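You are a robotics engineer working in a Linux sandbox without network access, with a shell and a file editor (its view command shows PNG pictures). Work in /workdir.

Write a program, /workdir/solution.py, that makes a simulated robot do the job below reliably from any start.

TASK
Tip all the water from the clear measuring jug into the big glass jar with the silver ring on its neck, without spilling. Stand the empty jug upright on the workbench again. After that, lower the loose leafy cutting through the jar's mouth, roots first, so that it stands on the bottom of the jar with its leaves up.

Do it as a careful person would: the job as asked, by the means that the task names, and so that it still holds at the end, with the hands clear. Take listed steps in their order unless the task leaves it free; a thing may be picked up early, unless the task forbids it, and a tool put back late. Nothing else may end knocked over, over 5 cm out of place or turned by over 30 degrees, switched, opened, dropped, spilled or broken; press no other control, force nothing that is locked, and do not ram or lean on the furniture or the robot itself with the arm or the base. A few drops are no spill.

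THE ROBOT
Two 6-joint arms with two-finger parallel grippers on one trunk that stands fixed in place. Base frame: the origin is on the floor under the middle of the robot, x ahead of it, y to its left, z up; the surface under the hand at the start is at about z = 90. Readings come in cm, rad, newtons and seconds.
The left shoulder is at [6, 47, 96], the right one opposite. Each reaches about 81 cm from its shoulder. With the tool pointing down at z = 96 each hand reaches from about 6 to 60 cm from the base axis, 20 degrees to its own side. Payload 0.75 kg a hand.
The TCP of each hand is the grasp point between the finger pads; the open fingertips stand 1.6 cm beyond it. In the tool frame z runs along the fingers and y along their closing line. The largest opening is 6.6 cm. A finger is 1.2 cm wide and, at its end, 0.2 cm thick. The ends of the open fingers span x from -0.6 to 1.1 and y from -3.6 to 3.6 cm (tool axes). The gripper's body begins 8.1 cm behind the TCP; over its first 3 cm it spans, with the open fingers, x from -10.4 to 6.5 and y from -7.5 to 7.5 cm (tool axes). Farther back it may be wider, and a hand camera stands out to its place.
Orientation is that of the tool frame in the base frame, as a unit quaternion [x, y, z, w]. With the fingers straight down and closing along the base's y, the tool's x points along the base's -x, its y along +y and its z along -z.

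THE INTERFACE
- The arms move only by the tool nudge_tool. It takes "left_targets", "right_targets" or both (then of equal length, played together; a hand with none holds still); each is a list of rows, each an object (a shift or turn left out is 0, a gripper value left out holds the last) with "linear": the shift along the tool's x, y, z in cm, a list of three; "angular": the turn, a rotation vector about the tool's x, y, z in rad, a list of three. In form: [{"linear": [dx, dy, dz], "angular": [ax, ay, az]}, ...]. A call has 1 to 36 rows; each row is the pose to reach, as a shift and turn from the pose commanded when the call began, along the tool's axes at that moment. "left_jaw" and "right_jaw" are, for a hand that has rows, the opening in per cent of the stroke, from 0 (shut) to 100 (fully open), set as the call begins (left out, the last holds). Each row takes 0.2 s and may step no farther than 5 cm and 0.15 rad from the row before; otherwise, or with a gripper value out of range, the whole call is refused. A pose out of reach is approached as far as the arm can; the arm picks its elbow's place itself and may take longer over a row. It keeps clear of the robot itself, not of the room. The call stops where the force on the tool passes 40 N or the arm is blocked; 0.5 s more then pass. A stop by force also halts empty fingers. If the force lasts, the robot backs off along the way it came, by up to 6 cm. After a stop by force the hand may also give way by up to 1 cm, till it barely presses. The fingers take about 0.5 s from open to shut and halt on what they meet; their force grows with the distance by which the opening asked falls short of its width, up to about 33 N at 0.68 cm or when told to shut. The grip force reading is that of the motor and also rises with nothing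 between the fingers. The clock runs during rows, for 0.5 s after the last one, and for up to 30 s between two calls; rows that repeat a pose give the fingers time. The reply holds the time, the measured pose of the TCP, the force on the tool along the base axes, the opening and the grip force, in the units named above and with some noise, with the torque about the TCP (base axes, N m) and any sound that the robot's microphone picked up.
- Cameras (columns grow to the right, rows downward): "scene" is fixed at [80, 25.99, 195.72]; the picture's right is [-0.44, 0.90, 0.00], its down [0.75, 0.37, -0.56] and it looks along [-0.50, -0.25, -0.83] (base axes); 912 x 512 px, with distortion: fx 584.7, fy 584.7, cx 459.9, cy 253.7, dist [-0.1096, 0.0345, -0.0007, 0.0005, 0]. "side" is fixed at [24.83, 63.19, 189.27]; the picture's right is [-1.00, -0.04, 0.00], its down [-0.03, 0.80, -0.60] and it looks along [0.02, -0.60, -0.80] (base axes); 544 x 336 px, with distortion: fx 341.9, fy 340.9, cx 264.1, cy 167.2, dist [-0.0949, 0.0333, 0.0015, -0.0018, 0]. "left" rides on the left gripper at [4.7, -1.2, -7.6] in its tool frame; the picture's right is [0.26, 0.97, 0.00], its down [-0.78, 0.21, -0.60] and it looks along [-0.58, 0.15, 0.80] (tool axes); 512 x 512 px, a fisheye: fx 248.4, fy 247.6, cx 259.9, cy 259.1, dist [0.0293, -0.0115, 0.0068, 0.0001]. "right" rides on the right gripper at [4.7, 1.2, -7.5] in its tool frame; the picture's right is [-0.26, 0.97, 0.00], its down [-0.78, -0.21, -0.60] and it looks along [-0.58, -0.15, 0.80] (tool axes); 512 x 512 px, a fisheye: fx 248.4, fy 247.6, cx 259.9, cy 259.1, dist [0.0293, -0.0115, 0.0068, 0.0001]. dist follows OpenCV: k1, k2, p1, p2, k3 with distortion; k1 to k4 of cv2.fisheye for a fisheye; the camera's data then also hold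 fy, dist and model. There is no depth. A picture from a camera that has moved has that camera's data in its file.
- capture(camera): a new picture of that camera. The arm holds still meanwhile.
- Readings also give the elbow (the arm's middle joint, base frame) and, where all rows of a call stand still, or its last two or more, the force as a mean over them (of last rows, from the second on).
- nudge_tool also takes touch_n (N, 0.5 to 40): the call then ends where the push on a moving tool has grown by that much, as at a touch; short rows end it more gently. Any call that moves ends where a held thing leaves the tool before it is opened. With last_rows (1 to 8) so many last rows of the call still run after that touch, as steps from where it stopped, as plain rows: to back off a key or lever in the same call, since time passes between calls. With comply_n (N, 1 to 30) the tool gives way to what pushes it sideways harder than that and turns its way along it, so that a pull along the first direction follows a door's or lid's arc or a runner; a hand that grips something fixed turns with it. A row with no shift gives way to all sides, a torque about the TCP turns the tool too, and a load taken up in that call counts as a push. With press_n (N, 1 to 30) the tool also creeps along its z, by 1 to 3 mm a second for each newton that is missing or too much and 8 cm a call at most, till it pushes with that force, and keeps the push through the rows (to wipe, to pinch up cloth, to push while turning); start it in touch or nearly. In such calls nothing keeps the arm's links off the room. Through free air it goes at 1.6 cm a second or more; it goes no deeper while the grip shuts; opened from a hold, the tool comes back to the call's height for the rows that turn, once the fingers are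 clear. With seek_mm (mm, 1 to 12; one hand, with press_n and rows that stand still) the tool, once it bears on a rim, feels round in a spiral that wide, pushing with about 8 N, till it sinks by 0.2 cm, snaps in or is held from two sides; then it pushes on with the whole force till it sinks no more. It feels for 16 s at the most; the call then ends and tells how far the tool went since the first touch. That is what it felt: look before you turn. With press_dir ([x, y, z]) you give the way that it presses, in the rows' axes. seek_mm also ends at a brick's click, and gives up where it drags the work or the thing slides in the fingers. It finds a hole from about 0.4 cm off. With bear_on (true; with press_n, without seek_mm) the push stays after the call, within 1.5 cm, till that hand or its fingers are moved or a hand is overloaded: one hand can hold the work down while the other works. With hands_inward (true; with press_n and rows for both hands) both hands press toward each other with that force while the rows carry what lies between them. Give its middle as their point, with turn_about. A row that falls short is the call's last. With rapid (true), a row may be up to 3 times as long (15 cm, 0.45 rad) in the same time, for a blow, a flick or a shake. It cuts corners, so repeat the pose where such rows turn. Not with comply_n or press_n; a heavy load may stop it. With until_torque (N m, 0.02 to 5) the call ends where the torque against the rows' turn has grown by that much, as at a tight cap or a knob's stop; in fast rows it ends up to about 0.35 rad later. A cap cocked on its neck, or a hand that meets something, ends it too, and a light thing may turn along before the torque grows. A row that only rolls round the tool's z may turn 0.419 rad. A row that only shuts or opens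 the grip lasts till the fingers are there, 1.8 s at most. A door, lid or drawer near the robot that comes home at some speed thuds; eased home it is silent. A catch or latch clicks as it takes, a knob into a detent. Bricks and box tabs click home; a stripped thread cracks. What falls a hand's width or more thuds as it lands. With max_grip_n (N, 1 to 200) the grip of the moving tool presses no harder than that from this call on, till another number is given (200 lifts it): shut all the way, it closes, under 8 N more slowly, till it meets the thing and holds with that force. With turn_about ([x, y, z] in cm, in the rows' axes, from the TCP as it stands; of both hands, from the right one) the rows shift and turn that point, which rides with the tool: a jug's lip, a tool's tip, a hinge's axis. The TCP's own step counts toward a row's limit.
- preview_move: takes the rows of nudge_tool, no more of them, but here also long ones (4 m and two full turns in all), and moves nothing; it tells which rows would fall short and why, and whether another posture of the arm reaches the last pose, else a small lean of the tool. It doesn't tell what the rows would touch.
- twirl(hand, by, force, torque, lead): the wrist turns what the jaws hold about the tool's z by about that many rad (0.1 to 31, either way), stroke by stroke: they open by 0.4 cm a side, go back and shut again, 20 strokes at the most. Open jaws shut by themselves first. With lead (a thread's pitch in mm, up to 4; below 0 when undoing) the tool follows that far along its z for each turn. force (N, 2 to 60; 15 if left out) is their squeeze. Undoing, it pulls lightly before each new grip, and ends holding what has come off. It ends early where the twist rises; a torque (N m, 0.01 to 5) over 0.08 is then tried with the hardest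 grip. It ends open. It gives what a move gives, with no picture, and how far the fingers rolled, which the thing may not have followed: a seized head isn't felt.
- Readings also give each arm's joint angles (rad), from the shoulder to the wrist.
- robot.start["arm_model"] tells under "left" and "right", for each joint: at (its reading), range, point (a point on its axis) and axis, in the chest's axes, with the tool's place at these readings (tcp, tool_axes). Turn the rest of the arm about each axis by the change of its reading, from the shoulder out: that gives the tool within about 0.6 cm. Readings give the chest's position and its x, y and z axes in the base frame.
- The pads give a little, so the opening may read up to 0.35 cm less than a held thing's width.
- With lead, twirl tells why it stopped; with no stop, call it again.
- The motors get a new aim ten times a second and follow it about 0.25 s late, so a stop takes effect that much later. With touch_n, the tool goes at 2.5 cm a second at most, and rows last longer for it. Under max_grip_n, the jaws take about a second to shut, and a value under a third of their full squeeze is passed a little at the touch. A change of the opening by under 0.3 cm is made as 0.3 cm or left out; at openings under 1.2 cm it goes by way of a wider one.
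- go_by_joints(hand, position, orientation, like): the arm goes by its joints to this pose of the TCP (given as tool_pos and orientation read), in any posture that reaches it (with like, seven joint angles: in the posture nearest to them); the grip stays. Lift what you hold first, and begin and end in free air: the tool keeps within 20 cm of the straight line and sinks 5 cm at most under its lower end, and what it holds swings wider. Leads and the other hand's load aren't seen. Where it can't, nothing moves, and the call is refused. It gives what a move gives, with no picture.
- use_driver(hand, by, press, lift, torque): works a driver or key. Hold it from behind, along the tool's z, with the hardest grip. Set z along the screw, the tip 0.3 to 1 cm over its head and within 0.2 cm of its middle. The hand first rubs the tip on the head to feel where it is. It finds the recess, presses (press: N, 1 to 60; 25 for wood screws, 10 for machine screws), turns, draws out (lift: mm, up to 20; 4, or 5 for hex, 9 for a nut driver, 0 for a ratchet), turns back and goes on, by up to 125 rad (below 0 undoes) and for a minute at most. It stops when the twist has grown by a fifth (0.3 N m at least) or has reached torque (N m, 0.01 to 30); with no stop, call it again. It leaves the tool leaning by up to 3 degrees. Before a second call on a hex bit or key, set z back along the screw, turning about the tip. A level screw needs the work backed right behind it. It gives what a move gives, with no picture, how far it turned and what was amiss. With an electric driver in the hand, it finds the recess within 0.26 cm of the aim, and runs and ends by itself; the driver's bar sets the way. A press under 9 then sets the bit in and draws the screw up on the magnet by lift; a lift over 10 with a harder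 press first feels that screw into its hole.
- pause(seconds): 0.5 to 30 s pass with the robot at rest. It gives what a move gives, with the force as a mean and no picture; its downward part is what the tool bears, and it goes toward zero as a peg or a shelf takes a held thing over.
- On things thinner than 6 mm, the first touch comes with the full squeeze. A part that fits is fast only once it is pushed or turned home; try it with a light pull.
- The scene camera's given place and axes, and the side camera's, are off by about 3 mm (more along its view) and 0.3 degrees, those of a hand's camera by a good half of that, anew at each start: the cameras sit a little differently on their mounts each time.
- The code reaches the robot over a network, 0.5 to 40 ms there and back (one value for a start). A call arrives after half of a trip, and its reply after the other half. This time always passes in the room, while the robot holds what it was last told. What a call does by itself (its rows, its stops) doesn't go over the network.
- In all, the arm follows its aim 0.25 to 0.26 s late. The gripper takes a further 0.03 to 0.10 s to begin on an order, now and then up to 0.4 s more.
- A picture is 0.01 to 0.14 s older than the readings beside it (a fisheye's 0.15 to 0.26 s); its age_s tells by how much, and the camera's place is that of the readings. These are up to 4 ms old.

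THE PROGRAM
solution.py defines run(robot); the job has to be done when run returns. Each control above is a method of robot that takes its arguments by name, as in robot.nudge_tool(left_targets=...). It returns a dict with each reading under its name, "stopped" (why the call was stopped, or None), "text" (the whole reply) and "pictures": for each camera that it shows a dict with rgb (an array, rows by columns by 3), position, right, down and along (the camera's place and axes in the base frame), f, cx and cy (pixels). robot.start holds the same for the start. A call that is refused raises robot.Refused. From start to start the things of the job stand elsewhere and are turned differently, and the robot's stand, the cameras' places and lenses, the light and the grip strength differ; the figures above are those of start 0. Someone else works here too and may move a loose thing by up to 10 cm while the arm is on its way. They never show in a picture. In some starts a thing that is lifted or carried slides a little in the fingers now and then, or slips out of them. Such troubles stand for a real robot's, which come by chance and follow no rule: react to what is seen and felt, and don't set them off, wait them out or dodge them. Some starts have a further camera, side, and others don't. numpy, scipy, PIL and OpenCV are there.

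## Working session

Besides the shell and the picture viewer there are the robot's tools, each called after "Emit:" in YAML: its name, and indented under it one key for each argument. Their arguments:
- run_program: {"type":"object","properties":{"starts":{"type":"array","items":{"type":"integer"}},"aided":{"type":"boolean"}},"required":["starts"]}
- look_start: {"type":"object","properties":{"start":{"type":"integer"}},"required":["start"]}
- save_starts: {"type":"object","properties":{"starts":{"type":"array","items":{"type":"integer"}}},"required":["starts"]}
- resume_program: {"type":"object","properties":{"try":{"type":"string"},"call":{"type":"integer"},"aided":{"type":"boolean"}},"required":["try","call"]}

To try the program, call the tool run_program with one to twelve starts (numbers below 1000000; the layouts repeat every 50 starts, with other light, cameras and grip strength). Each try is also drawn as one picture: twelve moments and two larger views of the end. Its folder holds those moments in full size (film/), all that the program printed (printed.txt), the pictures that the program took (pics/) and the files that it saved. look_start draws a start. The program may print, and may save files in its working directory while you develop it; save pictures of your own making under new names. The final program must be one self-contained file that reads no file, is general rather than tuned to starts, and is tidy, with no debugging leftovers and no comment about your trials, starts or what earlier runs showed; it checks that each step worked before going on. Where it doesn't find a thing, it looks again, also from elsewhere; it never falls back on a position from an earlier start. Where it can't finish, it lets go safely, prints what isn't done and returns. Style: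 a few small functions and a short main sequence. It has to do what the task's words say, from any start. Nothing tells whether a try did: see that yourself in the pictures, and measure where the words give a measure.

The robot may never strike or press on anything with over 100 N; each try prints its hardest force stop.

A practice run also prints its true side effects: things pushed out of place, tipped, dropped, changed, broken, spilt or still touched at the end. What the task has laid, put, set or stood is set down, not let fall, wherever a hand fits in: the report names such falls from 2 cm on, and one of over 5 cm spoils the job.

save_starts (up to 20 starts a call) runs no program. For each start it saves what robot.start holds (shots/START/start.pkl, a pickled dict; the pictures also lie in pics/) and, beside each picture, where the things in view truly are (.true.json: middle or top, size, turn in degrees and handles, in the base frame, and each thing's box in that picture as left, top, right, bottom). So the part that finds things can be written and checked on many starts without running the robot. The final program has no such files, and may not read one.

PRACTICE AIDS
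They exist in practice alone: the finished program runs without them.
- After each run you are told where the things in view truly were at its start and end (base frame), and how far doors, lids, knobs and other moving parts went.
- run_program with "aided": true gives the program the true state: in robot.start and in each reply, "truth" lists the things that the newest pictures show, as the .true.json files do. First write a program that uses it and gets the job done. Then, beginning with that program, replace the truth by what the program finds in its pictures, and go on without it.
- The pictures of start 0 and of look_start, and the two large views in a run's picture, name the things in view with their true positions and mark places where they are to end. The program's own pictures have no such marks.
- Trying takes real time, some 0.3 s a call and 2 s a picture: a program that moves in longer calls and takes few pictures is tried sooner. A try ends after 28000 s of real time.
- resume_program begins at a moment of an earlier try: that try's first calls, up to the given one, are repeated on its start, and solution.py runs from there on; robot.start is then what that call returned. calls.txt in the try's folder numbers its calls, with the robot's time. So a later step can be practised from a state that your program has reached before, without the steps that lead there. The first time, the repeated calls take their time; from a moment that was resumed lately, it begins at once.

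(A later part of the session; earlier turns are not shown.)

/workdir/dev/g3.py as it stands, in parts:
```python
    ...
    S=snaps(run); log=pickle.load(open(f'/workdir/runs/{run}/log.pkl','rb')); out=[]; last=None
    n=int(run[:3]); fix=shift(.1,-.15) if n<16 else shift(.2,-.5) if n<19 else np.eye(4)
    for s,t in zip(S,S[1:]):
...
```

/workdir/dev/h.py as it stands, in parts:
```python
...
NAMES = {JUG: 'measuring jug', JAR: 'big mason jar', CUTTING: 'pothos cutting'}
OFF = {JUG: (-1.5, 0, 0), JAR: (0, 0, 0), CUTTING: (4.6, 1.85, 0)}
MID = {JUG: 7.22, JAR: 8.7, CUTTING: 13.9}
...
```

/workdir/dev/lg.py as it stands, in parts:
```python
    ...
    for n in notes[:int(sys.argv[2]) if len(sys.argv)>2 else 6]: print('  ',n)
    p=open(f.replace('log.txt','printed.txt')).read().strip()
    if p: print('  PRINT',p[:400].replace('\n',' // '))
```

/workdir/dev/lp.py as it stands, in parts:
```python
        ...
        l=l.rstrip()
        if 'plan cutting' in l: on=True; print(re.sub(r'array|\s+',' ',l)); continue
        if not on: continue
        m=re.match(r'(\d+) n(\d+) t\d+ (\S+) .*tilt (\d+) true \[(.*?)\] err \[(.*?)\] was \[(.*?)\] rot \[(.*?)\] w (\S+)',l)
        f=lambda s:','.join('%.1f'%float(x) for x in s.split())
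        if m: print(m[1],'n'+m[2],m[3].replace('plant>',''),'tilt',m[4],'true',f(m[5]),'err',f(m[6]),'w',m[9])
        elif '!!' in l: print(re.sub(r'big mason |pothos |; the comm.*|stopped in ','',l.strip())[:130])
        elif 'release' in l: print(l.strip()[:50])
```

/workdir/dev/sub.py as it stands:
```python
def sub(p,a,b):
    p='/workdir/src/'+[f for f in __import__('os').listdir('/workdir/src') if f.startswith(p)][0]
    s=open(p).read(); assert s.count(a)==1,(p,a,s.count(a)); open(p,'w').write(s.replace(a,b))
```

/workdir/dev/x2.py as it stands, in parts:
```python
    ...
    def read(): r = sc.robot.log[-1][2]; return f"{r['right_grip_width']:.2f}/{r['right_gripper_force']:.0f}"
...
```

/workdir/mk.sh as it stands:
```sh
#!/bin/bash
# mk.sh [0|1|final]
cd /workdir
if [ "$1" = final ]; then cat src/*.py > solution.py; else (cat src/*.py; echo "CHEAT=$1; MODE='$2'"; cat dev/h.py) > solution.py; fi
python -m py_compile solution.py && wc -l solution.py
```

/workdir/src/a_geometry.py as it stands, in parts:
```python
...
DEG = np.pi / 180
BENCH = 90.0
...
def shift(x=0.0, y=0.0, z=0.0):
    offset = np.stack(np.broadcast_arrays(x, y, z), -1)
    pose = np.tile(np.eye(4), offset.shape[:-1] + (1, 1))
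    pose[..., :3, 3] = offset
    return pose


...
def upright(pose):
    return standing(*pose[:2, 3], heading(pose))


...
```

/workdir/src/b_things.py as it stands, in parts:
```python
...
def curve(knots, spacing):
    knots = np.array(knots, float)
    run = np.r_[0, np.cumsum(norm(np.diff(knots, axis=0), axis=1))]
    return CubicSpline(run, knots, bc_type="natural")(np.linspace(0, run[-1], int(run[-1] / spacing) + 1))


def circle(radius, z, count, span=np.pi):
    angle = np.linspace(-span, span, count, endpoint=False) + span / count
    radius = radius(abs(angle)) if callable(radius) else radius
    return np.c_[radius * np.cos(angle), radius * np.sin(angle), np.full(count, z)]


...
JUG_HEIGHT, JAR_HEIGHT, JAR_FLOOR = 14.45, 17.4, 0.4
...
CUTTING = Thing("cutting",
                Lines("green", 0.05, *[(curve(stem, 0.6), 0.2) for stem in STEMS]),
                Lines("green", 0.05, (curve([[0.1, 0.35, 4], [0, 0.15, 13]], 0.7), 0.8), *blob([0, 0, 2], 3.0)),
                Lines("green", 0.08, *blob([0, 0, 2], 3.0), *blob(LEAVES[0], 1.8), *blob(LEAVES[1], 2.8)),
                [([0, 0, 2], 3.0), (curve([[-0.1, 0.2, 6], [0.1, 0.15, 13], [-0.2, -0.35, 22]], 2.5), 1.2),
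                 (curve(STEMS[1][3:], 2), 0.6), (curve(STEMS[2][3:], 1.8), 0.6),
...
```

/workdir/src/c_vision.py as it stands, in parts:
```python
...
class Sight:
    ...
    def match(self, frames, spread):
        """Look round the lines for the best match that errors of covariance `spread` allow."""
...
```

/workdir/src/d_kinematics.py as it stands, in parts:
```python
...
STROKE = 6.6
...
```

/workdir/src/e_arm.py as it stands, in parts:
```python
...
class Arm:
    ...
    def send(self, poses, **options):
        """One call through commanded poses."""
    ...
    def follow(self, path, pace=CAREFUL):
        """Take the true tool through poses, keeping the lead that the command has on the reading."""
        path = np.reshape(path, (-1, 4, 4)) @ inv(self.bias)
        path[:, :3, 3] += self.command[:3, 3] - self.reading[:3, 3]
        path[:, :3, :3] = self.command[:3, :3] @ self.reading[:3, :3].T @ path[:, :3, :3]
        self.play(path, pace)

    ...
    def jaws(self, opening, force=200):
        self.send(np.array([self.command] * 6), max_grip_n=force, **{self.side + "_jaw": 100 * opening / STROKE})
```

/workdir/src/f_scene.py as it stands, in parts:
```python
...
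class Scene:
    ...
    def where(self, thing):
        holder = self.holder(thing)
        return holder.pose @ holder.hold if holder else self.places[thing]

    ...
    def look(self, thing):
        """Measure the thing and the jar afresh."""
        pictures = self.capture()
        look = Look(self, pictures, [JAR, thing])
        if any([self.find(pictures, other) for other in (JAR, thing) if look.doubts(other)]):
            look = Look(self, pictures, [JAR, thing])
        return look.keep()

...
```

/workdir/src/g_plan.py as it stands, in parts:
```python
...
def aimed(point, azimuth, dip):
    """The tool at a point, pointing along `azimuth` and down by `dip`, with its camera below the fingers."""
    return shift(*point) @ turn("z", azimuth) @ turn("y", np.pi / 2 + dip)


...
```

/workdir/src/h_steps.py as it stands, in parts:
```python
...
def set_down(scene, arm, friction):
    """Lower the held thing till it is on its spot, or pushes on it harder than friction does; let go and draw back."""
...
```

```bash
cd /workdir && cp -r src src_v6 && cat > /tmp/e.py <<'EOF'
import sys; sys.path.insert(0,'/workdir/dev')
from sub import sub
sub('b','''    [[0.09, 0.67, 2.5], [0.54, 0.54, 7], [0.7, 0.17, 12], [0.27, -0.1, 17], [-0.18, -0.41, 21], [-0.41, -0.58, 23.5]],
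    [[0.77, 0.27, 2.5], [0.77, 0.29, 7.3], [0.21, 0.53, 11.9], [-0.78, -0.39, 16.35], [-2.17, -1.27, 19.15],
     [-4.23, -2.95, 23.1]],
    [[-0.69, 0.15, 2.5], [-0.62, 0.18, 7], [-0.9, -0.24, 12], [-1.86, -0.98, 16], [-3.18, -1.49, 18.2],
     [-4.6, -1.85, 19.26], [-8.1, -2.35, 20.2], [-12.3, -2.99, 21.2]]]
LEAVES = np.array([[0.0, -0.55, 25.3], [-5.9, -5.15, 25.3]])''',
'''    [[0.21, 0.45, 2.5], [0.66, 0.32, 7], [0.82, -0.05, 12], [0.39, -0.32, 17], [-0.06, -0.63, 21], [-0.29, -0.8, 23.5]],
    [[0.89, 0.05, 2.5], [0.89, 0.07, 7.3], [0.33, 0.31, 11.9], [-0.66, -0.61, 16.35], [-2.05, -1.49, 19.15],
     [-4.11, -3.17, 23.1]],
    [[-0.57, -0.07, 2.5], [-0.5, -0.04, 7], [-0.78, -0.46, 12], [-1.74, -1.2, 16], [-3.06, -1.71, 18.2],
     [-4.48, -2.07, 19.26], [-7.98, -2.57, 20.2], [-12.18, -3.21, 21.2]]]
LEAVES = np.array([[0.1, -0.8, 25.3], [-5.8, -5.4, 25.3]])''')
sub('b','curve([[0.1, 0.35, 4], [0, 0.15, 13]], 0.7)','curve([[0.2, 0.15, 4], [0.1, -0.05, 13]], 0.7)')
sub('b','curve([[-0.1, 0.2, 6], [0.1, 0.15, 13], [-0.2, -0.35, 22]], 2.5)','curve([[0, 0, 6], [0.2, -0.05, 13], [-0.1, -0.55, 22]], 2.5)')
sub('g','''    return [(abs(dip - 22) / 100 + ((off - 10) / 120) ** 2, aimed((-0.2, -0.4, 21.0), (201 + off) * DEG, dip * DEG))
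            for off, dip in product(range(-90, 91, 15), (2, 12, 22, 32))]''',
'''    return [(abs(dip - 22) / 100 + ((off - 10) / 120) ** 2,
             aimed((-0.08, -0.62, 21.0), (201 + off) * DEG, dip * DEG) @ shift(z=-1))
            for off, dip in product(range(-90, 91, 15), (2, 12, 22, 32))]''')
sub('g','aimed((-9.1, -2.5, 20.4), 9 * DEG, dip * DEG)','aimed((-9.0, -2.7, 20.4), 9 * DEG, dip * DEG)')
sub('g','"""The fingers pinch the upright stem below its leaf."""','"""The fingertips pinch the upright stem below its leaf."""')
sub('e','''    def jaws(self, opening, force=200):
        self.send(np.array([self.command] * 6), max_grip_n=force, **{self.side + "_jaw": 100 * opening / STROKE})''',
'''    def jaws(self, opening):
        self.send(np.array([self.command] * 6), **{self.side + "_jaw": 100 * opening / STROKE})''')
sub('h','arm.jaws(0, 200 if thing.heavy else 10)','arm.jaws(0)')
sub('h','circle(0.4, 0, 5)[[0, 2, 4, 1, 3]], circle(0.7, 0, 7)','circle(0.3, 0, 5)[[0, 2, 4, 1, 3]], circle(0.55, 0, 8)')
sub('h','''def plant(scene):''','''def lower_into_jar(scene, arm):
    """Go straight down from the mouth; the neck guides the roots, so looks correct only the height."""
    entry = upright(scene.where(CUTTING)) @ inv(arm.hold)
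    for height in 13, 6, 1.5:
        arm.spot = entry @ arm.hold
        entry = shift(z=BENCH + JAR_FLOOR - arm.spot[2, 3]) @ entry
        arm.spot, arm.trail = entry @ arm.hold, [entry]
        arm.follow(shift(z=height) @ entry, (1.0, 0.03))
        if height > 2:
            scene.look(CUTTING)
    set_down(scene, arm, arm.upthrust)


def plant(scene):''')
sub('h','''    arm.spot = shift(z=JAR_FLOOR) @ upright(scene.where(CUTTING))
    arm.trail = [arm.spot @ inv(arm.hold)]
    for height in 13, 6, 1.5:
        arm.follow(shift(z=height) @ arm.trail[0], (1.0, 0.03))
    set_down(scene, arm, arm.upthrust)
    seen''','''    lower_into_jar(scene, arm)
    seen''')
sub('b','A `heavy` thing is gripped hard, keeps shut fingers apart and is felt when it is set down.','A `heavy` thing keeps shut fingers apart and is felt when it is set down.')
EOF
python /tmp/e.py
sed -i 's/(4.6, 1.85, 0)/(4.55, 1.97, 0)/' dev/h.py
sed -i "s/fix=shift(.1,-.15) if n<16 else shift(.2,-.5) if n<19 else np.eye(4)/fix=(shift(.1,-.15) if n<16 else shift(.2,-.5) if n<19 else np.eye(4))@(shift(-.12,.22) if n<22 else np.eye(4))/" dev/snap.py
grep -n "4.6\|1.85" dev/lib.py dev/g3.py; cat dev/g3.py
```

```text
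dev/lib.py:11:OFF={JUG:(-1.5,0,0),JAR:(0,0,0),CUTTING:(4.6,1.85,0)}
exec(open('/workdir/dev/snap.py').read())
# cutting grasps: opening, force, where the stem lies in the tool frame, over time
for run in sorted(f.split('/')[-2] for a in sys.argv[1:] for f in _g.glob(f'/workdir/runs/{a}*/snaps.pkl')):
    S=snaps(run); log=pickle.load(open(f'/workdir/runs/{run}/log.pkl','rb')); out=[]; last=None
    n=int(run[:3]); fix=shift(.1,-.15) if n<16 else shift(.2,-.5) if n<19 else np.eye(4)
    for s,t in zip(S,S[1:]):
        for k,a in t['arms'].items():
            if a['held']=='cutting' and s['arms'][k]['held']=='cutting':
                h=a['hold']@fix; g=inv(h)[:3,3]; bare=g[0]<-5
                pts=place(h,curve(STEMS[2 if bare else 0],.1)); p=pts[np.argmin(abs(pts[:,0])+.01*norm(pts,axis=1))]
                r=log[s['n']-1][2] if k+'_gripper_force' in log[s['n']-1][2] else log[s['n']-4][2]
                txt=f"{'B' if bare else ''}z{p[2]:.1f} h{g[2]:.1f} w{s['arms'][k]['opening']:.2f}"
                if last is None: txt=f"[{k[0]} F{r.get(k+'_gripper_force')}] "+txt
                if last is None or norm(g-last[0])>.5 or abs(s['arms'][k]['opening']-last[1])>.05: out.append(txt); last=(g,s['arms'][k]['opening'])
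        if not any(a['held'] for a in t['arms'].values()): last=None
    print(run,' '.join(out))
```

```bash
cd /workdir && cat > /tmp/e.py <<'EOF'
import sys; sys.path.insert(0,'/workdir/dev')
from sub import sub
sub('h','''    """Go straight down from the mouth; the neck guides the roots, so looks correct only the height."""
    entry = upright(scene.where(CUTTING)) @ inv(arm.hold)
    for height in 13, 6, 1.5:
        arm.spot = entry @ arm.hold
        entry = shift(z=BENCH + JAR_FLOOR - arm.spot[2, 3]) @ entry
        arm.spot, arm.trail = entry @ arm.hold, [entry]
        arm.follow(shift(z=height) @ entry, (1.0, 0.03))
''','''    """Go straight down from the mouth; further looks correct only the height."""
    entry = upright(scene.where(CUTTING)) @ inv(arm.hold)
    for height in 13, 6, 1.5:
        end = shift(z=BENCH + JAR_FLOOR - (entry @ arm.hold)[2, 3]) @ entry
        arm.spot, arm.trail = end @ arm.hold, [end]
        arm.follow(shift(z=height) @ end, (1.0, 0.03))
''')
EOF
python /tmp/e.py; sed -i 's/(4.6,1.85,0)/(4.55,1.97,0)/' dev/lib.py
sed -i "s/fix=shift(.1,-.15) if n<16 else shift(.2,-.5) if n<19 else np.eye(4)/fix=(shift(.1,-.15) if n<16 else shift(.2,-.5) if n<19 else np.eye(4))@(shift(-.12,.22) if n<22 else np.eye(4))/" dev/g3.py
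./mk.sh 0 plant
```

```text
1265 solution.py
```

Emit:
run_program:
  starts: [0,9,13,26,10,19,20,7]
  aided: true

```text
start 0: the program ran to its end; ended at 243 s after 151 calls; force stops 0; side effects: none; picture: runs/022_start0/film.png
truly, at the start (base frame, cm): measuring jug middle [28.3, 35.7, 97.2], turned 92.0 degrees; big mason jar middle [38.8, 9.8, 98.7], turned 108.0 degrees; workbench top top [58.5, -18.0, 90.0], turned -90.0 degrees; pothos cutting middle [30.7, -32.5, 103.9], turned 47.0 degrees; mason jar top [38.8, 9.8, 90.4], turned 108.0 degrees; bottle opener middle [35.5, 60.4, 90.6], turned -146.0 degrees; 4 mm heat-shrink tube middle [50.8, 57.6, 90.7], turned -90.0 degrees; 4 mm heat-shrink tube middle [51.0, 57.4, 90.4], turned -90.0 degrees; key ring middle [38.7, 62.5, 90.3], turned to -0.5 degrees (shut -5.0, open 150.0); 4 mm heat-shrink tube middle [51.0, 58.1, 90.7], turned -90.0 degrees; 4 mm heat-shrink tube middle [51.1, 58.5, 90.7], turned -90.0 degrees; 4 mm heat-shrink tube middle [51.0, 58.9, 90.7], turned -90.0 degrees; 9 mm heat-shrink tube middle [56.2, 57.9, 90.6], turned -90.0 degrees; 9 mm heat-shrink tube middle [56.1, 58.9, 90.6], turned -90.0 degrees; kitchen scale tare button middle [53.9, 31.5, 91.9], slid to -0.0 (shut 0.0, open 0.2); 9 mm heat-shrink tube middle [56.1, 59.9, 90.6], turned -90.0 degrees
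truly, at the end (base frame, cm): measuring jug middle [28.3, 35.7, 97.2], turned 92.0 degrees; big mason jar middle [38.8, 9.8, 98.7], turned 108.0 degrees; workbench top top [58.5, -18.0, 90.0], turned -90.0 degrees; pothos cutting middle [38.4, 5.0, 104.3], turned 62.0 degrees; mason jar top [38.8, 9.8, 90.4], turned 108.0 degrees; jar ring middle [38.8, 9.8, 106.6], turned 108.0 degrees; pliers middle [51.4, -44.1, 90.8], turned -90.0 degrees; second drone motor middle [51.7, -26.2, 91.9], turned to -0.0 degrees (shut 0.0, open 360.0)
truly, parts that move: key ring turns from -5 (shut) to 150 (open) degrees: -0.5 at the start, -0.5 to -0.5 on the way, -0.5 at the end; kitchen scale tare button slides from 0 (shut) to 2 (open) mm: -0 at the start, -0 to -0 on the way, -0 at the end; second drone motor turns from 0 (shut) to 360 (open) degrees: -0 at the start, -0 to -0 on the way, -0 at the end; second drone motor turns from 0 (shut) to 360 (open) degrees: -0 at the start, -0 to -0 on the way, -0 at the end; second drone motor turns from 0 (shut) to 360 (open) degrees: -0 at the start, -0 to -0 on the way, -0 at the end; second drone motor turns from 0 (shut) to 360 (open) degrees: -0 at the start, -0 to -0 on the way, -0 at the end

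start 9: the program ran to its end; ended at 265 s after 164 calls; force stops 0; side effects: none; picture: runs/022_start9/film.png
truly, at the start (base frame, cm): measuring jug middle [37.1, 33.8, 97.2], turned -5.0 degrees; big mason jar middle [42.6, 18.0, 98.7], turned -31.0 degrees; workbench top top [58.5, -13.0, 90.0], turned -90.0 degrees; pothos cutting middle [31.6, -17.2, 103.9], turned -80.0 degrees; mason jar top [42.6, 18.0, 90.4], turned -31.0 degrees; bottle opener middle [35.5, 65.4, 90.6], turned -146.0 degrees; jar ring middle [42.6, 18.0, 106.6], turned -31.0 degrees; key ring middle [38.7, 67.5, 90.3], turned to -0.5 degrees (shut -5.0, open 150.0); pliers middle [51.4, -39.1, 90.8], turned -90.0 degrees; kitchen scale tare button middle [53.9, 36.5, 91.9], slid to -0.0 (shut 0.0, open 0.2); case clip middle [47.8, 67.1, 91.3], turned to -0.0 degrees (shut 0.0, open 90.0); 4 mm heat-shrink tube middle [51.1, 63.5, 90.7], turned -90.0 degrees; 4 mm heat-shrink tube middle [51.0, 63.9, 90.7], turned -90.0 degrees; 4 mm heat-shrink tube middle [51.1, 64.3, 90.7], turned -90.0 degrees; sponge middle [58.0, -48.5, 91.6]; 4 mm heat-shrink tube middle [51.0, 64.7, 90.7], turned -90.0 degrees
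truly, at the end (base frame, cm): measuring jug middle [37.1, 33.8, 97.2], turned -5.0 degrees; big mason jar middle [42.6, 18.0, 98.7], turned -31.0 degrees; workbench top top [58.5, -13.0, 90.0], turned -90.0 degrees; pothos cutting middle [45.6, 14.9, 104.3], turned 112.0 degrees; mason jar top [42.6, 18.0, 90.4], turned -31.0 degrees; jar ring middle [42.6, 18.0, 106.6], turned -31.0 degrees; pliers middle [51.4, -39.1, 90.8], turned -90.0 degrees; kitchen scale tare button middle [53.9, 36.5, 91.9], slid to -0.0 (shut 0.0, open 0.2)
truly, parts that move: key ring turns from -5 (shut) to 150 (open) degrees: -0.5 at the start, -0.5 to -0.5 on the way, -0.5 at the end; kitchen scale tare button slides from 0 (shut) to 2 (open) mm: -0 at the start, -0 to -0 on the way, -0 at the end; case clip turns from 0 (shut) to 90 (open) degrees: -0 at the start, -0 to -0 on the way, -0 at the end; second drone motor turns from 0 (shut) to 360 (open) degrees: -0 at the start, -0 to -0 on the way, -0 at the end; second drone motor turns from 0 (shut) to 360 (open) degrees: -0 at the start, -0 to -0 on the way, -0 at the end; second drone motor turns from 0 (shut) to 360 (open) degrees: -0 at the start, -0 to -0 on the way, -0 at the end; second drone motor turns from 0 (shut) to 360 (open) degrees: -0 at the start, -0 to -0 on the way, -0 at the end; second drone motor turns from 0 (shut) to 360 (open) degrees: -0 at the start, -0 to -0 on the way, -0 at the end

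start 13: the program ran to its end; ended at 151 s after 113 calls; force stops 0; side effects: none; picture: runs/022_start13/film.png
truly, at the start (base frame, cm): measuring jug middle [38.0, 30.2, 97.2], turned 6.0 degrees; big mason jar middle [43.8, 6.5, 98.7], turned -80.0 degrees; workbench top top [63.5, -18.0, 90.0], turned -90.0 degrees; pothos cutting middle [41.0, -23.0, 103.9], turned -47.0 degrees; mason jar top [43.8, 6.5, 90.4], turned -80.0 degrees; bottle opener middle [40.5, 60.4, 90.6], turned -146.0 degrees; pliers middle [56.4, -44.1, 90.8], turned -90.0 degrees; case clip middle [52.8, 62.1, 91.3], turned to -0.0 degrees (shut 0.0, open 90.0); 4 mm heat-shrink tube middle [56.0, 58.1, 90.7], turned -90.0 degrees; 4 mm heat-shrink tube middle [56.0, 59.7, 90.7], turned -90.0 degrees; 4 mm heat-shrink tube middle [56.0, 61.8, 90.7], turned -89.0 degrees; 4 mm heat-shrink tube middle [55.9, 64.3, 90.7], turned -90.0 degrees; 4 mm heat-shrink tube middle [55.7, 65.2, 90.7], turned -90.0 degrees; 4 mm heat-shrink tube middle [56.2, 64.8, 90.7], turned -90.0 degrees; second drone motor middle [56.7, -26.2, 91.9], turned to -0.0 degrees (shut 0.0, open 360.0); sponge middle [63.0, -53.5, 91.6]
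truly, at the end (base frame, cm): measuring jug middle [38.0, 30.2, 97.2], turned 6.0 degrees; big mason jar middle [43.8, 6.5, 98.7], turned -80.0 degrees; workbench top top [63.5, -18.0, 90.0], turned -90.0 degrees; pothos cutting middle [41.9, 10.9, 104.3], turned -96.0 degrees; mason jar top [43.8, 6.5, 90.4], turned -80.0 degrees; jar ring middle [43.8, 6.5, 106.6], turned -80.0 degrees
truly, parts that move: case clip turns from 0 (shut) to 90 (open) degrees: -0 at the start, -0 to -0 on the way, -0 at the end; second drone motor turns from 0 (shut) to 360 (open) degrees: -0 at the start, -0 to -0 on the way, -0 at the end; second drone motor turns from 0 (shut) to 360 (open) degrees: -0 at the start, -0 to -0 on the way, -0 at the end; second drone motor turns from 0 (shut) to 360 (open) degrees: -0 at the start, -0 to -0 on the way, -0 at the end; second drone motor turns from 0 (shut) to 360 (open) degrees: -0 at the start, -0 to -0 on the way, -0 at the end; fan rotor turns from 0 (shut) to 360 (open) degrees: -0 at the start, -0 to -0 on the way, -0 at the end

start 26: the program ran to its end; ended at 157 s after 118 calls; force stops 0; side effects: none; picture: runs/022_start26/film.png
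truly, at the start (base frame, cm): measuring jug middle [44.5, 25.8, 97.2], turned -176.0 degrees; big mason jar middle [55.9, -3.5, 98.7], turned -79.0 degrees; workbench top top [73.5, -23.0, 90.0], turned -90.0 degrees; pothos cutting middle [55.5, -21.0, 103.9], turned -71.0 degrees; mason jar top [55.9, -3.5, 90.4], turned -79.0 degrees; bottle opener middle [50.5, 55.4, 90.6], turned -146.0 degrees; case clip middle [62.8, 57.1, 91.3], turned to -0.0 degrees (shut 0.0, open 90.0); pliers middle [66.4, -49.1, 90.8], turned -90.0 degrees
truly, at the end (base frame, cm): measuring jug middle [44.5, 25.8, 97.2], turned -176.0 degrees; big mason jar middle [55.9, -3.5, 98.7], turned -79.0 degrees; workbench top top [73.5, -23.0, 90.0], turned -90.0 degrees; pothos cutting middle [55.3, 1.7, 104.3], turned -104.0 degrees; mason jar top [55.9, -3.5, 90.4], turned -79.0 degrees
truly, parts that move: case clip turns from 0 (shut) to 90 (open) degrees: -0 at the start, -0 to -0 on the way, -0 at the end; second drone motor turns from 0 (shut) to 360 (open) degrees: -0 at the start, -0 to -0 on the way, -0 at the end; second drone motor turns from 0 (shut) to 360 (open) degrees: -0 at the start, -0 to -0 on the way, -0 at the end; second drone motor turns from 0 (shut) to 360 (open) degrees: -0 at the start, -0 to -0 on the way, -0 at the end; second drone motor turns from 0 (shut) to 360 (open) degrees: -0 at the start, -0 to -0 on the way, -0 at the end; second drone motor turns from 0 (shut) to 360 (open) degrees: -0 at the start, -0 to -0 on the way, -0 at the end

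start 10: the program ran to its end; ended at 150 s after 114 calls; force stops 0; side effects: none; picture: runs/022_start10/film.png
truly, at the start (base frame, cm): measuring jug middle [47.8, 29.0, 97.2], turned -128.0 degrees; big mason jar middle [39.8, 5.3, 98.7], turned 172.0 degrees; workbench top top [68.5, -18.0, 90.0], turned -90.0 degrees; pothos cutting middle [39.6, -33.4, 103.9], turned 103.0 degrees; mason jar top [39.8, 5.3, 90.4], turned 172.0 degrees; bottle opener middle [45.5, 60.4, 90.6], turned -146.0 degrees; case clip middle [57.8, 62.1, 91.3], turned to -0.0 degrees (shut 0.0, open 90.0); pliers middle [61.4, -44.1, 90.8], turned -90.0 degrees; jar ring middle [39.8, 5.3, 106.6], turned 172.0 degrees; kitchen scale tare button middle [63.9, 31.5, 91.9], slid to -0.0 (shut 0.0, open 0.2); second drone motor middle [61.7, -26.2, 91.9], turned to -0.0 degrees (shut 0.0, open 360.0)
truly, at the end (base frame, cm): measuring jug middle [47.8, 29.0, 97.2], turned -128.0 degrees; big mason jar middle [39.8, 5.3, 98.7], turned 172.0 degrees; workbench top top [68.5, -18.0, 90.0], turned -90.0 degrees; pothos cutting middle [44.3, 7.6, 104.3], turned -179.0 degrees; mason jar top [39.8, 5.3, 90.4], turned 172.0 degrees; jar ring middle [39.8, 5.3, 106.6], turned 172.0 degrees
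truly, parts that move: case clip turns from 0 (shut) to 90 (open) degrees: -0 at the start, -0 to -0 on the way, -0 at the end; kitchen scale tare button slides from 0 (shut) to 2 (open) mm: -0 at the start, -0 to -0 on the way, -0 at the end; second drone motor turns from 0 (shut) to 360 (open) degrees: -0 at the start, -0 to -0 on the way, -0 at the end; second drone motor turns from 0 (shut) to 360 (open) degrees: -0 at the start, -0 to -0 on the way, -0 at the end; second drone motor turns from 0 (shut) to 360 (open) degrees: -0 at the start, -0 to -0 on the way, -0 at the end

start 19: the program ran to its end; ended at 148 s after 112 calls; force stops 0; side effects: none; picture: runs/022_start19/film.png
truly, at the start (base frame, cm): measuring jug middle [43.0, 33.0, 97.2], turned -21.0 degrees; big mason jar middle [45.7, 2.9, 98.7], turned 118.0 degrees; workbench top top [63.5, -18.0, 90.0], turned -90.0 degrees; pothos cutting middle [37.1, -18.6, 103.9], turned 108.0 degrees; mason jar top [45.7, 2.9, 90.4], turned 118.0 degrees; bottle opener middle [40.5, 60.4, 90.6], turned -146.0 degrees; pliers middle [56.4, -44.1, 90.8], turned -90.0 degrees; case clip middle [52.8, 62.1, 91.3], turned to -0.0 degrees (shut 0.0, open 90.0); kitchen scale tare button middle [58.9, 31.5, 91.9], slid to -0.0 (shut 0.0, open 0.2); sponge middle [63.0, -53.5, 91.6]; second drone motor middle [56.7, -26.2, 91.9], turned to -0.0 degrees (shut 0.0, open 360.0); 9 mm heat-shrink tube middle [61.1, 58.9, 90.6], turned -90.0 degrees; 9 mm heat-shrink tube middle [61.1, 59.9, 90.6], turned -90.0 degrees; 9 mm heat-shrink tube middle [61.2, 60.9, 90.6], turned -90.0 degrees; 9 mm heat-shrink tube middle [61.2, 61.9, 90.6], turned -90.0 degrees; 9 mm heat-shrink tube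 middle [61.2, 62.9, 90.6], turned -90.0 degrees
truly, at the end (base frame, cm): measuring jug middle [43.0, 33.0, 97.2], turned -21.0 degrees; big mason jar middle [45.7, 2.9, 98.7], turned 118.0 degrees; workbench top top [63.5, -18.0, 90.0], turned -90.0 degrees; pothos cutting middle [50.2, 1.1, 104.3], turned 132.0 degrees; mason jar top [45.7, 2.9, 90.4], turned 118.0 degrees; bottle opener middle [40.5, 60.4, 90.6], turned -146.0 degrees
truly, parts that move: case clip turns from 0 (shut) to 90 (open) degrees: -0 at the start, -0 to -0 on the way, -0 at the end; kitchen scale tare button slides from 0 (shut) to 2 (open) mm: -0 at the start, -0 to -0 on the way, -0 at the end; second drone motor turns from 0 (shut) to 360 (open) degrees: -0 at the start, -0 to -0 on the way, -0 at the end; second drone motor turns from 0 (shut) to 360 (open) degrees: -0 at the start, -0 to -0 on the way, -0 at the end; second drone motor turns from 0 (shut) to 360 (open) degrees: -0 at the start, -0 to -0 on the way, -0 at the end; top middle parts cabinet drawer slides from 0 (shut) to 125 (open) mm: 0 at the start, 0 to 0 on the way, 0 at the end

start 20: the program ran to its end; ended at 159 s after 121 calls; force stops 0; side effects: none; picture: runs/022_start20/film.png
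truly, at the start (base frame, cm): measuring jug middle [33.6, 33.4, 97.2], turned 100.0 degrees; big mason jar middle [36.8, 6.1, 98.7], turned -151.0 degrees; workbench top top [63.5, -18.0, 90.0], turned -90.0 degrees; pothos cutting middle [43.2, -15.9, 103.9], turned -91.0 degrees; mason jar top [36.8, 6.1, 90.4], turned -151.0 degrees; bottle opener middle [40.5, 60.4, 90.6], turned -146.0 degrees; key ring middle [43.7, 62.5, 90.3], turned to -0.5 degrees (shut -5.0, open 150.0); pliers middle [56.4, -44.1, 90.8], turned -90.0 degrees; case clip middle [52.8, 62.1, 91.3], turned to -0.0 degrees (shut 0.0, open 90.0); 4 mm heat-shrink tube middle [55.7, 65.2, 90.7], turned -90.0 degrees; kitchen scale tare button middle [58.9, 31.5, 91.9], slid to -0.0 (shut 0.0, open 0.2); 4 mm heat-shrink tube middle [55.7, 65.6, 90.7], turned -90.0 degrees; 4 mm heat-shrink tube middle [55.9, 66.8, 90.7], turned -89.0 degrees; second drone motor middle [56.7, -26.2, 91.9], turned to -0.0 degrees (shut 0.0, open 360.0); sponge middle [63.0, -53.5, 91.6]; 9 mm heat-shrink tube middle [61.2, 57.9, 90.6], turned -90.0 degrees
truly, at the end (base frame, cm): measuring jug middle [33.6, 33.4, 97.2], turned 100.0 degrees; big mason jar middle [36.8, 6.1, 98.7], turned -151.0 degrees; workbench top top [63.5, -18.0, 90.0], turned -90.0 degrees; pothos cutting middle [37.4, 11.4, 104.4], turned -115.0 degrees; mason jar top [36.8, 6.1, 90.4], turned -151.0 degrees; jar ring middle [36.8, 6.1, 106.6], turned -151.0 degrees
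truly, parts that move: key ring turns from -5 (shut) to 150 (open) degrees: -0.5 at the start, -0.5 to -0.5 on the way, -0.5 at the end; case clip turns from 0 (shut) to 90 (open) degrees: -0 at the start, -0 to -0 on the way, -0 at the end; kitchen scale tare button slides from 0 (shut) to 2 (open) mm: -0 at the start, -0 to -0 on the way, -0 at the end; second drone motor turns from 0 (shut) to 360 (open) degrees: -0 at the start, -0 to -0 on the way, -0 at the end; second drone motor turns from 0 (shut) to 360 (open) degrees: -0 at the start, -0 to -0 on the way, -0 at the end; second drone motor turns from 0 (shut) to 360 (open) degrees: -0 at the start, -0 to -0 on the way, -0 at the end; second drone motor turns from 0 (shut) to 360 (open) degrees: -0 at the start, -0 to -0 on the way, -0 at the end; second drone motor turns from 0 (shut) to 360 (open) degrees: -0 at the start, -0 to -0 on the way, -0 at the end

start 7: the program ran to its end; ended at 152 s after 112 calls; force stops 0; side effects: none; picture: runs/022_start7/film.png
truly, at the start (base frame, cm): measuring jug middle [33.7, 24.4, 97.2], turned -178.0 degrees; big mason jar middle [43.3, 2.6, 98.7], turned 167.0 degrees; workbench top top [58.5, -23.0, 90.0], turned -90.0 degrees; pothos cutting middle [34.2, -35.6, 103.9], turned 67.0 degrees; mason jar top [43.3, 2.6, 90.4], turned 167.0 degrees; bottle opener middle [35.5, 55.4, 90.6], turned -146.0 degrees; key ring middle [38.7, 57.5, 90.3], turned to -0.5 degrees (shut -5.0, open 150.0); case clip middle [47.8, 57.1, 91.3], turned to -0.0 degrees (shut 0.0, open 90.0); pliers middle [51.4, -49.1, 90.8], turned -90.0 degrees; 4 mm heat-shrink tube middle [51.0, 53.1, 90.7], turned -90.0 degrees; 4 mm heat-shrink tube middle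 [51.1, 54.3, 90.7], turned -90.0 degrees; 4 mm heat-shrink tube middle [51.0, 54.7, 90.7], turned -90.0 degrees; 4 mm heat-shrink tube middle [51.1, 56.4, 90.7], turned -90.0 degrees; 4 mm heat-shrink tube middle [50.8, 57.2, 90.7], turned -89.0 degrees; 4 mm heat-shrink tube middle [51.1, 58.0, 90.7], turned -90.0 degrees; 4 mm heat-shrink tube middle [50.9, 59.3, 90.7], turned -90.0 degrees
truly, at the end (base frame, cm): measuring jug middle [33.7, 24.4, 97.2], turned -178.0 degrees; big mason jar middle [43.3, 2.6, 98.7], turned 167.0 degrees; workbench top top [58.5, -23.0, 90.0], turned -90.0 degrees; pothos cutting middle [48.2, 2.5, 104.3], turned 153.0 degrees; mason jar top [43.3, 2.6, 90.4], turned 167.0 degrees; second drone motor middle [51.7, -31.2, 91.9], turned to -0.0 degrees (shut 0.0, open 360.0); jar ring middle [43.3, 2.6, 106.6], turned 167.0 degrees; pliers middle [51.4, -49.1, 90.8], turned -90.0 degrees
truly, parts that move: key ring turns from -5 (shut) to 150 (open) degrees: -0.5 at the start, -0.5 to -0.5 on the way, -0.5 at the end; case clip turns from 0 (shut) to 90 (open) degrees: -0 at the start, -0 to -0 on the way, -0 at the end; second drone motor turns from 0 (shut) to 360 (open) degrees: -0 at the start, -0 to -0 on the way, -0 at the end; second drone motor turns from 0 (shut) to 360 (open) degrees: -0 at the start, -0 to -0 on the way, -0 at the end; second drone motor turns from 0 (shut) to 360 (open) degrees: -0 at the start, -0 to -0 on the way, -0 at the end; second drone motor turns from 0 (shut) to 360 (open) degrees: -0 at the start, -0 to -0 on the way, -0 at the end; top left parts cabinet drawer slides from 0 (shut) to 125 (open) mm: 0 at the start, 0 to 0 on the way, 0 at the end
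```

```bash
cd /workdir && cat > dev/lq.py <<'EOF'
import sys,re,glob
# lq.py 022 : very compact plant log (one line per peck)
for f in sorted(g for a in sys.argv[1:] for g in glob.glob(f'/workdir/runs/{a}*/log.txt')):
    print('==',f.split('/')[-2]); on=False; out=[]
    for l in open(f):
        l=l.rstrip()
        if 'plan cutting' in l: on=True; out.append('\n'+re.sub(r'array|\s+',' ',l)+'\n'); continue
        if not on: continue
        m=re.match(r'(\d+) n(\d+) t\d+ (\S+) .*tilt (\d+) true \[(.*?)\] err \[(.*?)\] was \[(.*?)\] rot \[(.*?)\] w (\S+)',l)
        g=lambda s:','.join('%.1f'%float(x) for x in s.split())
        if m and 'fetch' not in m[3] and 'turn' not in m[3]: out.append(f'{m[1]}:{g(m[5])}(e{g(m[6])})')
        elif '!!' in l: out.append('\n'+re.sub(r'big mason |pothos |; the comm.*|stopped in ','',l.strip())[:110]+'\n')
        elif 'release' in l: out.append('\n'+re.sub(r'(\.\d\d)\d+',r'\1',l.strip())[:52]+'\n')
    print(re.sub(r'\n\s*\n?','\n',' '.join(out)).strip())
    p=f[:-7]+'printed.txt'
    try: print(open(p).read().strip()[:400])
    except: pass
EOF
python dev/lq.py 022; python dev/g3.py 022
```

```text
== 022_start0
plan cutting 0.05 ('right',  ([-0.44, 0.31, 21.03]), 2, 117)
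plan cutting 0.13 ('right',  ([-0.41, 0.25, 21.37]), 22, 47)
release cutting est z 0.15 true -0.09 tilt 6 Fz [4.2
!! moved 41 cutting [27.2, -18.3, 104.7] 51.0 -> [27.1, -18.8, 104.4] 51.0 tilt 4
!! moved 42 cutting [27.1, -18.8, 104.4] 51.0 -> [26.7, -18.7, 104.4] 51.0 tilt 4
!! moved 43 cutting [26.7, -18.7, 104.4] 51.0 -> [27.0, -19.8, 103.9] 51.0 tilt 0
plan cutting 0.6 ('left',  ([ 0.71, -0.05, 21.21]), 12, 61)
plan cutting 0.77 ('left',  ([ 0.75, -0.33, 21.17]), 14, 60)
15:0.9,-0.2,21.1(e0.1,-0.1,-0.3) 16:-0.3,0.1,19.3(e0.2,-0.0,-0.2) 17:-0.1,0.0,18.3(e0.1,0.1,-0.1) 18:-0.0,0.0,16.4(e0.1,0.0,-0.1) 19:-0.1,0.0,13.6(e0.0,0.0,-0.2) 20:-0.2,0.1,7.1(e0.2,0.1,-0.1) 
release cutting est z 0.35 true 0.40 tilt 0 Fz [5.9,

== 022_start10
plan cutting 0.19 ('right',  ([ 0.73, -0.03, 21.03]), 2, -177)
plan cutting 0.53 ('right',  ([ 0.77, -0.36, 21.24]), 2, -178)
10:-0.7,-0.7,19.6(e0.0,0.0,-0.2) 11:0.2,-0.0,18.9(e-0.0,0.2,-0.2) 12:0.2,-0.0,18.4(e0.1,-0.1,-0.3) 13:0.2,0.1,16.6(e-0.1,-0.0,-0.2) 14:0.1,0.2,13.7(e0.0,0.0,-0.3) 15:0.2,0.2,7.6(e-0.0,0.0,-0.2) 
release cutting est z 0.27 true 0.59 tilt 0 Fz [4.4,
!! moved 104 cutting [44.2, 7.6, 104.6] -179.0 -> [44.3, 7.6, 104.3] -179.0 tilt 0

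== 022_start13
plan cutting 0.1 ('right',  ([ 0.83, -1.03, 21.03]), 2, -87)
plan cutting 0.3 ('right',  ([ 0.52, -0.85, 21. ]), 4, -94)
10:-0.3,0.4,21.8(e-0.1,-0.2,-0.1) 11:-0.1,0.1,18.7(e0.1,-0.0,-0.2) 12:0.1,-0.2,18.4(e-0.0,0.2,-0.2) 13:-0.1,0.0,16.3(e0.0,0.0,-0.2) 14:0.0,-0.3,13.9(e0.1,0.1,-0.3) 15:-0.2,-0.8,6.6(e-0.0,0.1,-0.2) 
release cutting est z 0.71 true 0.20 tilt 1 Fz [2.7,
!! moved 104 cutting [42.0, 11.2, 104.3] -94.0 -> [41.7, 10.9, 104.3] -94.0 tilt 0
!! moved 105 cutting [41.7, 10.9, 104.3] -94.0 -> [41.2, 10.9, 104.3] -95.0 tilt 2
!! moved 106 cutting [41.2, 10.9, 104.3] -95.0 -> [41.9, 10.9, 104.3] -96.0 tilt 0

== 022_start19
plan cutting 0.2 ('left',  ([ 0.85, -0.26, 21.03]), 2, 128)
plan cutting 0.55 ('left',  ([ 0.36, -0.05, 21. ]), 3, 127)
10:-0.1,-1.4,18.5(e0.3,0.1,-0.2) 11:0.0,0.4,19.3(e0.1,-0.0,-0.2) 12:-0.2,-0.5,18.2(e0.1,0.4,-0.1) 13:0.1,-0.3,16.5(e0.1,0.3,-0.1) 14:-0.2,-0.6,13.9(e0.3,0.4,-0.2) 15:-0.2,-0.4,8.1(e0.1,-0.1,-0.2) 
release cutting est z 0.26 true 0.29 tilt 2 Fz [4.2,
!! moved 102 cutting [50.0, 0.1, 104.5] 128.0 -> [50.2, 0.6, 104.3] 128.0 tilt 0
!! moved 104 cutting [50.2, 0.7, 104.3] 128.0 -> [50.2, 1.1, 104.3] 132.0 tilt 0

== 022_start20
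plan cutting 0.3 ('right',  ([ 0.91, -0.78, 21.03]), 2, -92)
plan cutting 0.23 ('right',  ([-0.05, -1.26, 24.04]), 8, -116)
plan cutting 0.43 ('right',  ([-0.07, -0.89, 23.5 ]), 3, -117)
11:-0.3,-0.6,19.5(e0.1,0.1,0.1) 12:0.1,0.1,19.0(e0.1,-0.1,0.1) 13:-0.3,0.3,18.1(e0.1,-0.1,0.1) 14:-0.1,-0.1,16.4(e0.1,0.1,-0.1) 15:0.2,0.2,13.5(e0.0,-0.2,-0.1) 16:0.3,0.2,6.7(e-0.1,-0.1,-0.0) 
release cutting est z 0.18 true 0.40 tilt 2 Fz [5.6,
!! moved 112 cutting [37.3, 11.1, 104.5] -115.0 -> [37.4, 11.4, 104.4] -115.0 tilt 0

== 022_start26
plan cutting 0.1 ('right',  ([ 0.83, -1.03, 21.03]), 2, -102)
plan cutting 0.26 ('right',  ([ 0.34, -0.98, 20.98]), 3, -105)
10:0.5,0.2,20.2(e-0.1,-0.1,-0.1) 11:0.2,0.2,17.5(e-0.0,0.1,-0.1) 12:0.0,0.1,18.3(e-0.1,-0.1,0.0) 13:-0.1,-0.0,16.4(e0.1,0.1,-0.1) 14:-0.1,0.2,13.3(e-0.2,-0.1,-0.1) 15:-0.1,0.3,7.3(e0.0,0.0,-0.1) 
release cutting est z 0.13 true 0.29 tilt 1 Fz [5.8,
!! moved 109 cutting [55.1, 1.5, 104.4] -104.0 -> [55.3, 1.7, 104.3] -104.0 tilt 0

== 022_start7
plan cutting 0.19 ('right',  ([ 0.08, 0.37, 21.03]), 2, 137)
plan cutting 0.55 ('right',  ([ 0.36, -0.04, 21.04]), 4, 154)
10:0.0,0.4,19.9(e0.1,0.2,-0.1) 11:-0.4,-0.2,19.3(e0.2,0.1,-0.1) 12:0.2,-0.2,18.1(e-0.1,0.2,-0.1) 13:-0.1,-0.2,16.5(e0.1,0.1,-0.2) 14:-0.2,-0.3,13.5(e0.0,0.0,-0.1) 15:-0.5,-0.6,7.2(e0.1,0.1,-0.1) 
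release cutting est z 0.45 true 0.40 tilt 1 Fz [5.1,

== 022_start9
plan cutting 0.0 ('left',  ([-9. , -2.7, 20.4]), 35, -80)
plan cutting 0.13 ('right',  ([ 0.76, -0.53, 21.53]), 32, 150)
release cutting est z 1.14 true -0.59 tilt 3 Fz [5.8
!! moved 53 cutting [39.6, -13.6, 103.8] 143.0 -> [38.9, -13.2, 103.9] 144.0 tilt 0
plan cutting 0.53 ('left',  ([ 0.84, -0.77, 21.37]), 22, 172)
plan cutting 0.77 ('left',  ([ 0.55, -0.55, 21.39]), 23, 112)
16:-0.1,0.3,21.0(e0.2,-0.0,-0.3) 17:-0.4,0.0,19.4(e0.2,-0.1,-0.3) 18:-0.1,0.1,18.4(e0.1,-0.0,-0.2) 19:-0.1,0.1,16.0(e0.1,-0.1,-0.3) 20:-0.4,0.2,13.7(e0.2,-0.1,-0.2) 21:-0.2,-0.0,6.8(e0.1,-0.1,-0.1) 
release cutting est z 0.32 true 0.20 tilt 1 Fz [6.0,

022_start0 [l F31.0] z0.9 h21.2 w0.00
022_start10 [r F21.6] z0.9 h21.2 w0.00
022_start13 [r F25.8] z0.6 h21.0 w0.00
022_start19 [l F26.4] z0.6 h21.0 w0.00
022_start20 [r F29.2] z0.2 h24.0 w0.00 z0.2 h23.5 w0.00
022_start26 [r F29.5] z0.5 h21.0 w0.00
022_start7 [r F28.6] z0.7 h21.0 w0.14 z0.9 h21.6 w0.14
022_start9 [l F28.2] z0.7 h21.4 w0.00
```

```bash
cd /workdir && ./mk.sh 0 && cat dev/lg.py
```

```text
1265 solution.py
import sys,re,glob
# lg.py run : compact digest of logs
for f in sorted(glob.glob(f'/workdir/runs/{sys.argv[1]}*/log.txt')):
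    L=open(f).read().split('\n'); name=f.split('/')[-2]
    num=lambda s:[float(x) for x in s.split()]
    pour=[];pl=[];own=[];notes=[];plans=[];errs=[]
    for l in L:
        m=re.search(r'tilt (\d+) true \[(.*?)\] err \[(.*?)\] was \[(.*?)\]',l)
        if m:
            t=int(m[1]); r=num(m[2]); e=num(m[3])
            if ' pour ' in l and t>42: pour.append(f'{t}:{(r[0]**2+r[1]**2)**.5:.1f}/{r[2]-17.4:.1f}'); errs.append((e[0]**2+e[1]**2)**.5)
            if re.search(r' plant(>set_down)? ',l): pl.append(f'{(r[0]**2+r[1]**2)**.5:.1f}/{r[2]:.1f}')
        if l.startswith('  plan'): plans.append(re.sub(r'array\(|\)|\s+|\(|\'','',l.replace('plan','')).replace('0.0','0')[:60])
        if '!!' in l or 'release' in l: notes.append(l.strip()[:170])
    print(name, L[-2][:30] if len(L)>1 else ''); print('  plans',' '.join(plans)); print('  pour',' '.join(pour),'maxerr %.1f'%max(errs,default=0),'| plant',' '.join(pl))
    for n in notes[:int(sys.argv[2]) if len(sys.argv)>2 else 6]: print('  ',n)
    p=open(f.replace('log.txt','printed.txt')).read().strip()
    if p: print('  PRINT',p[:400].replace('\n',' // '))
```

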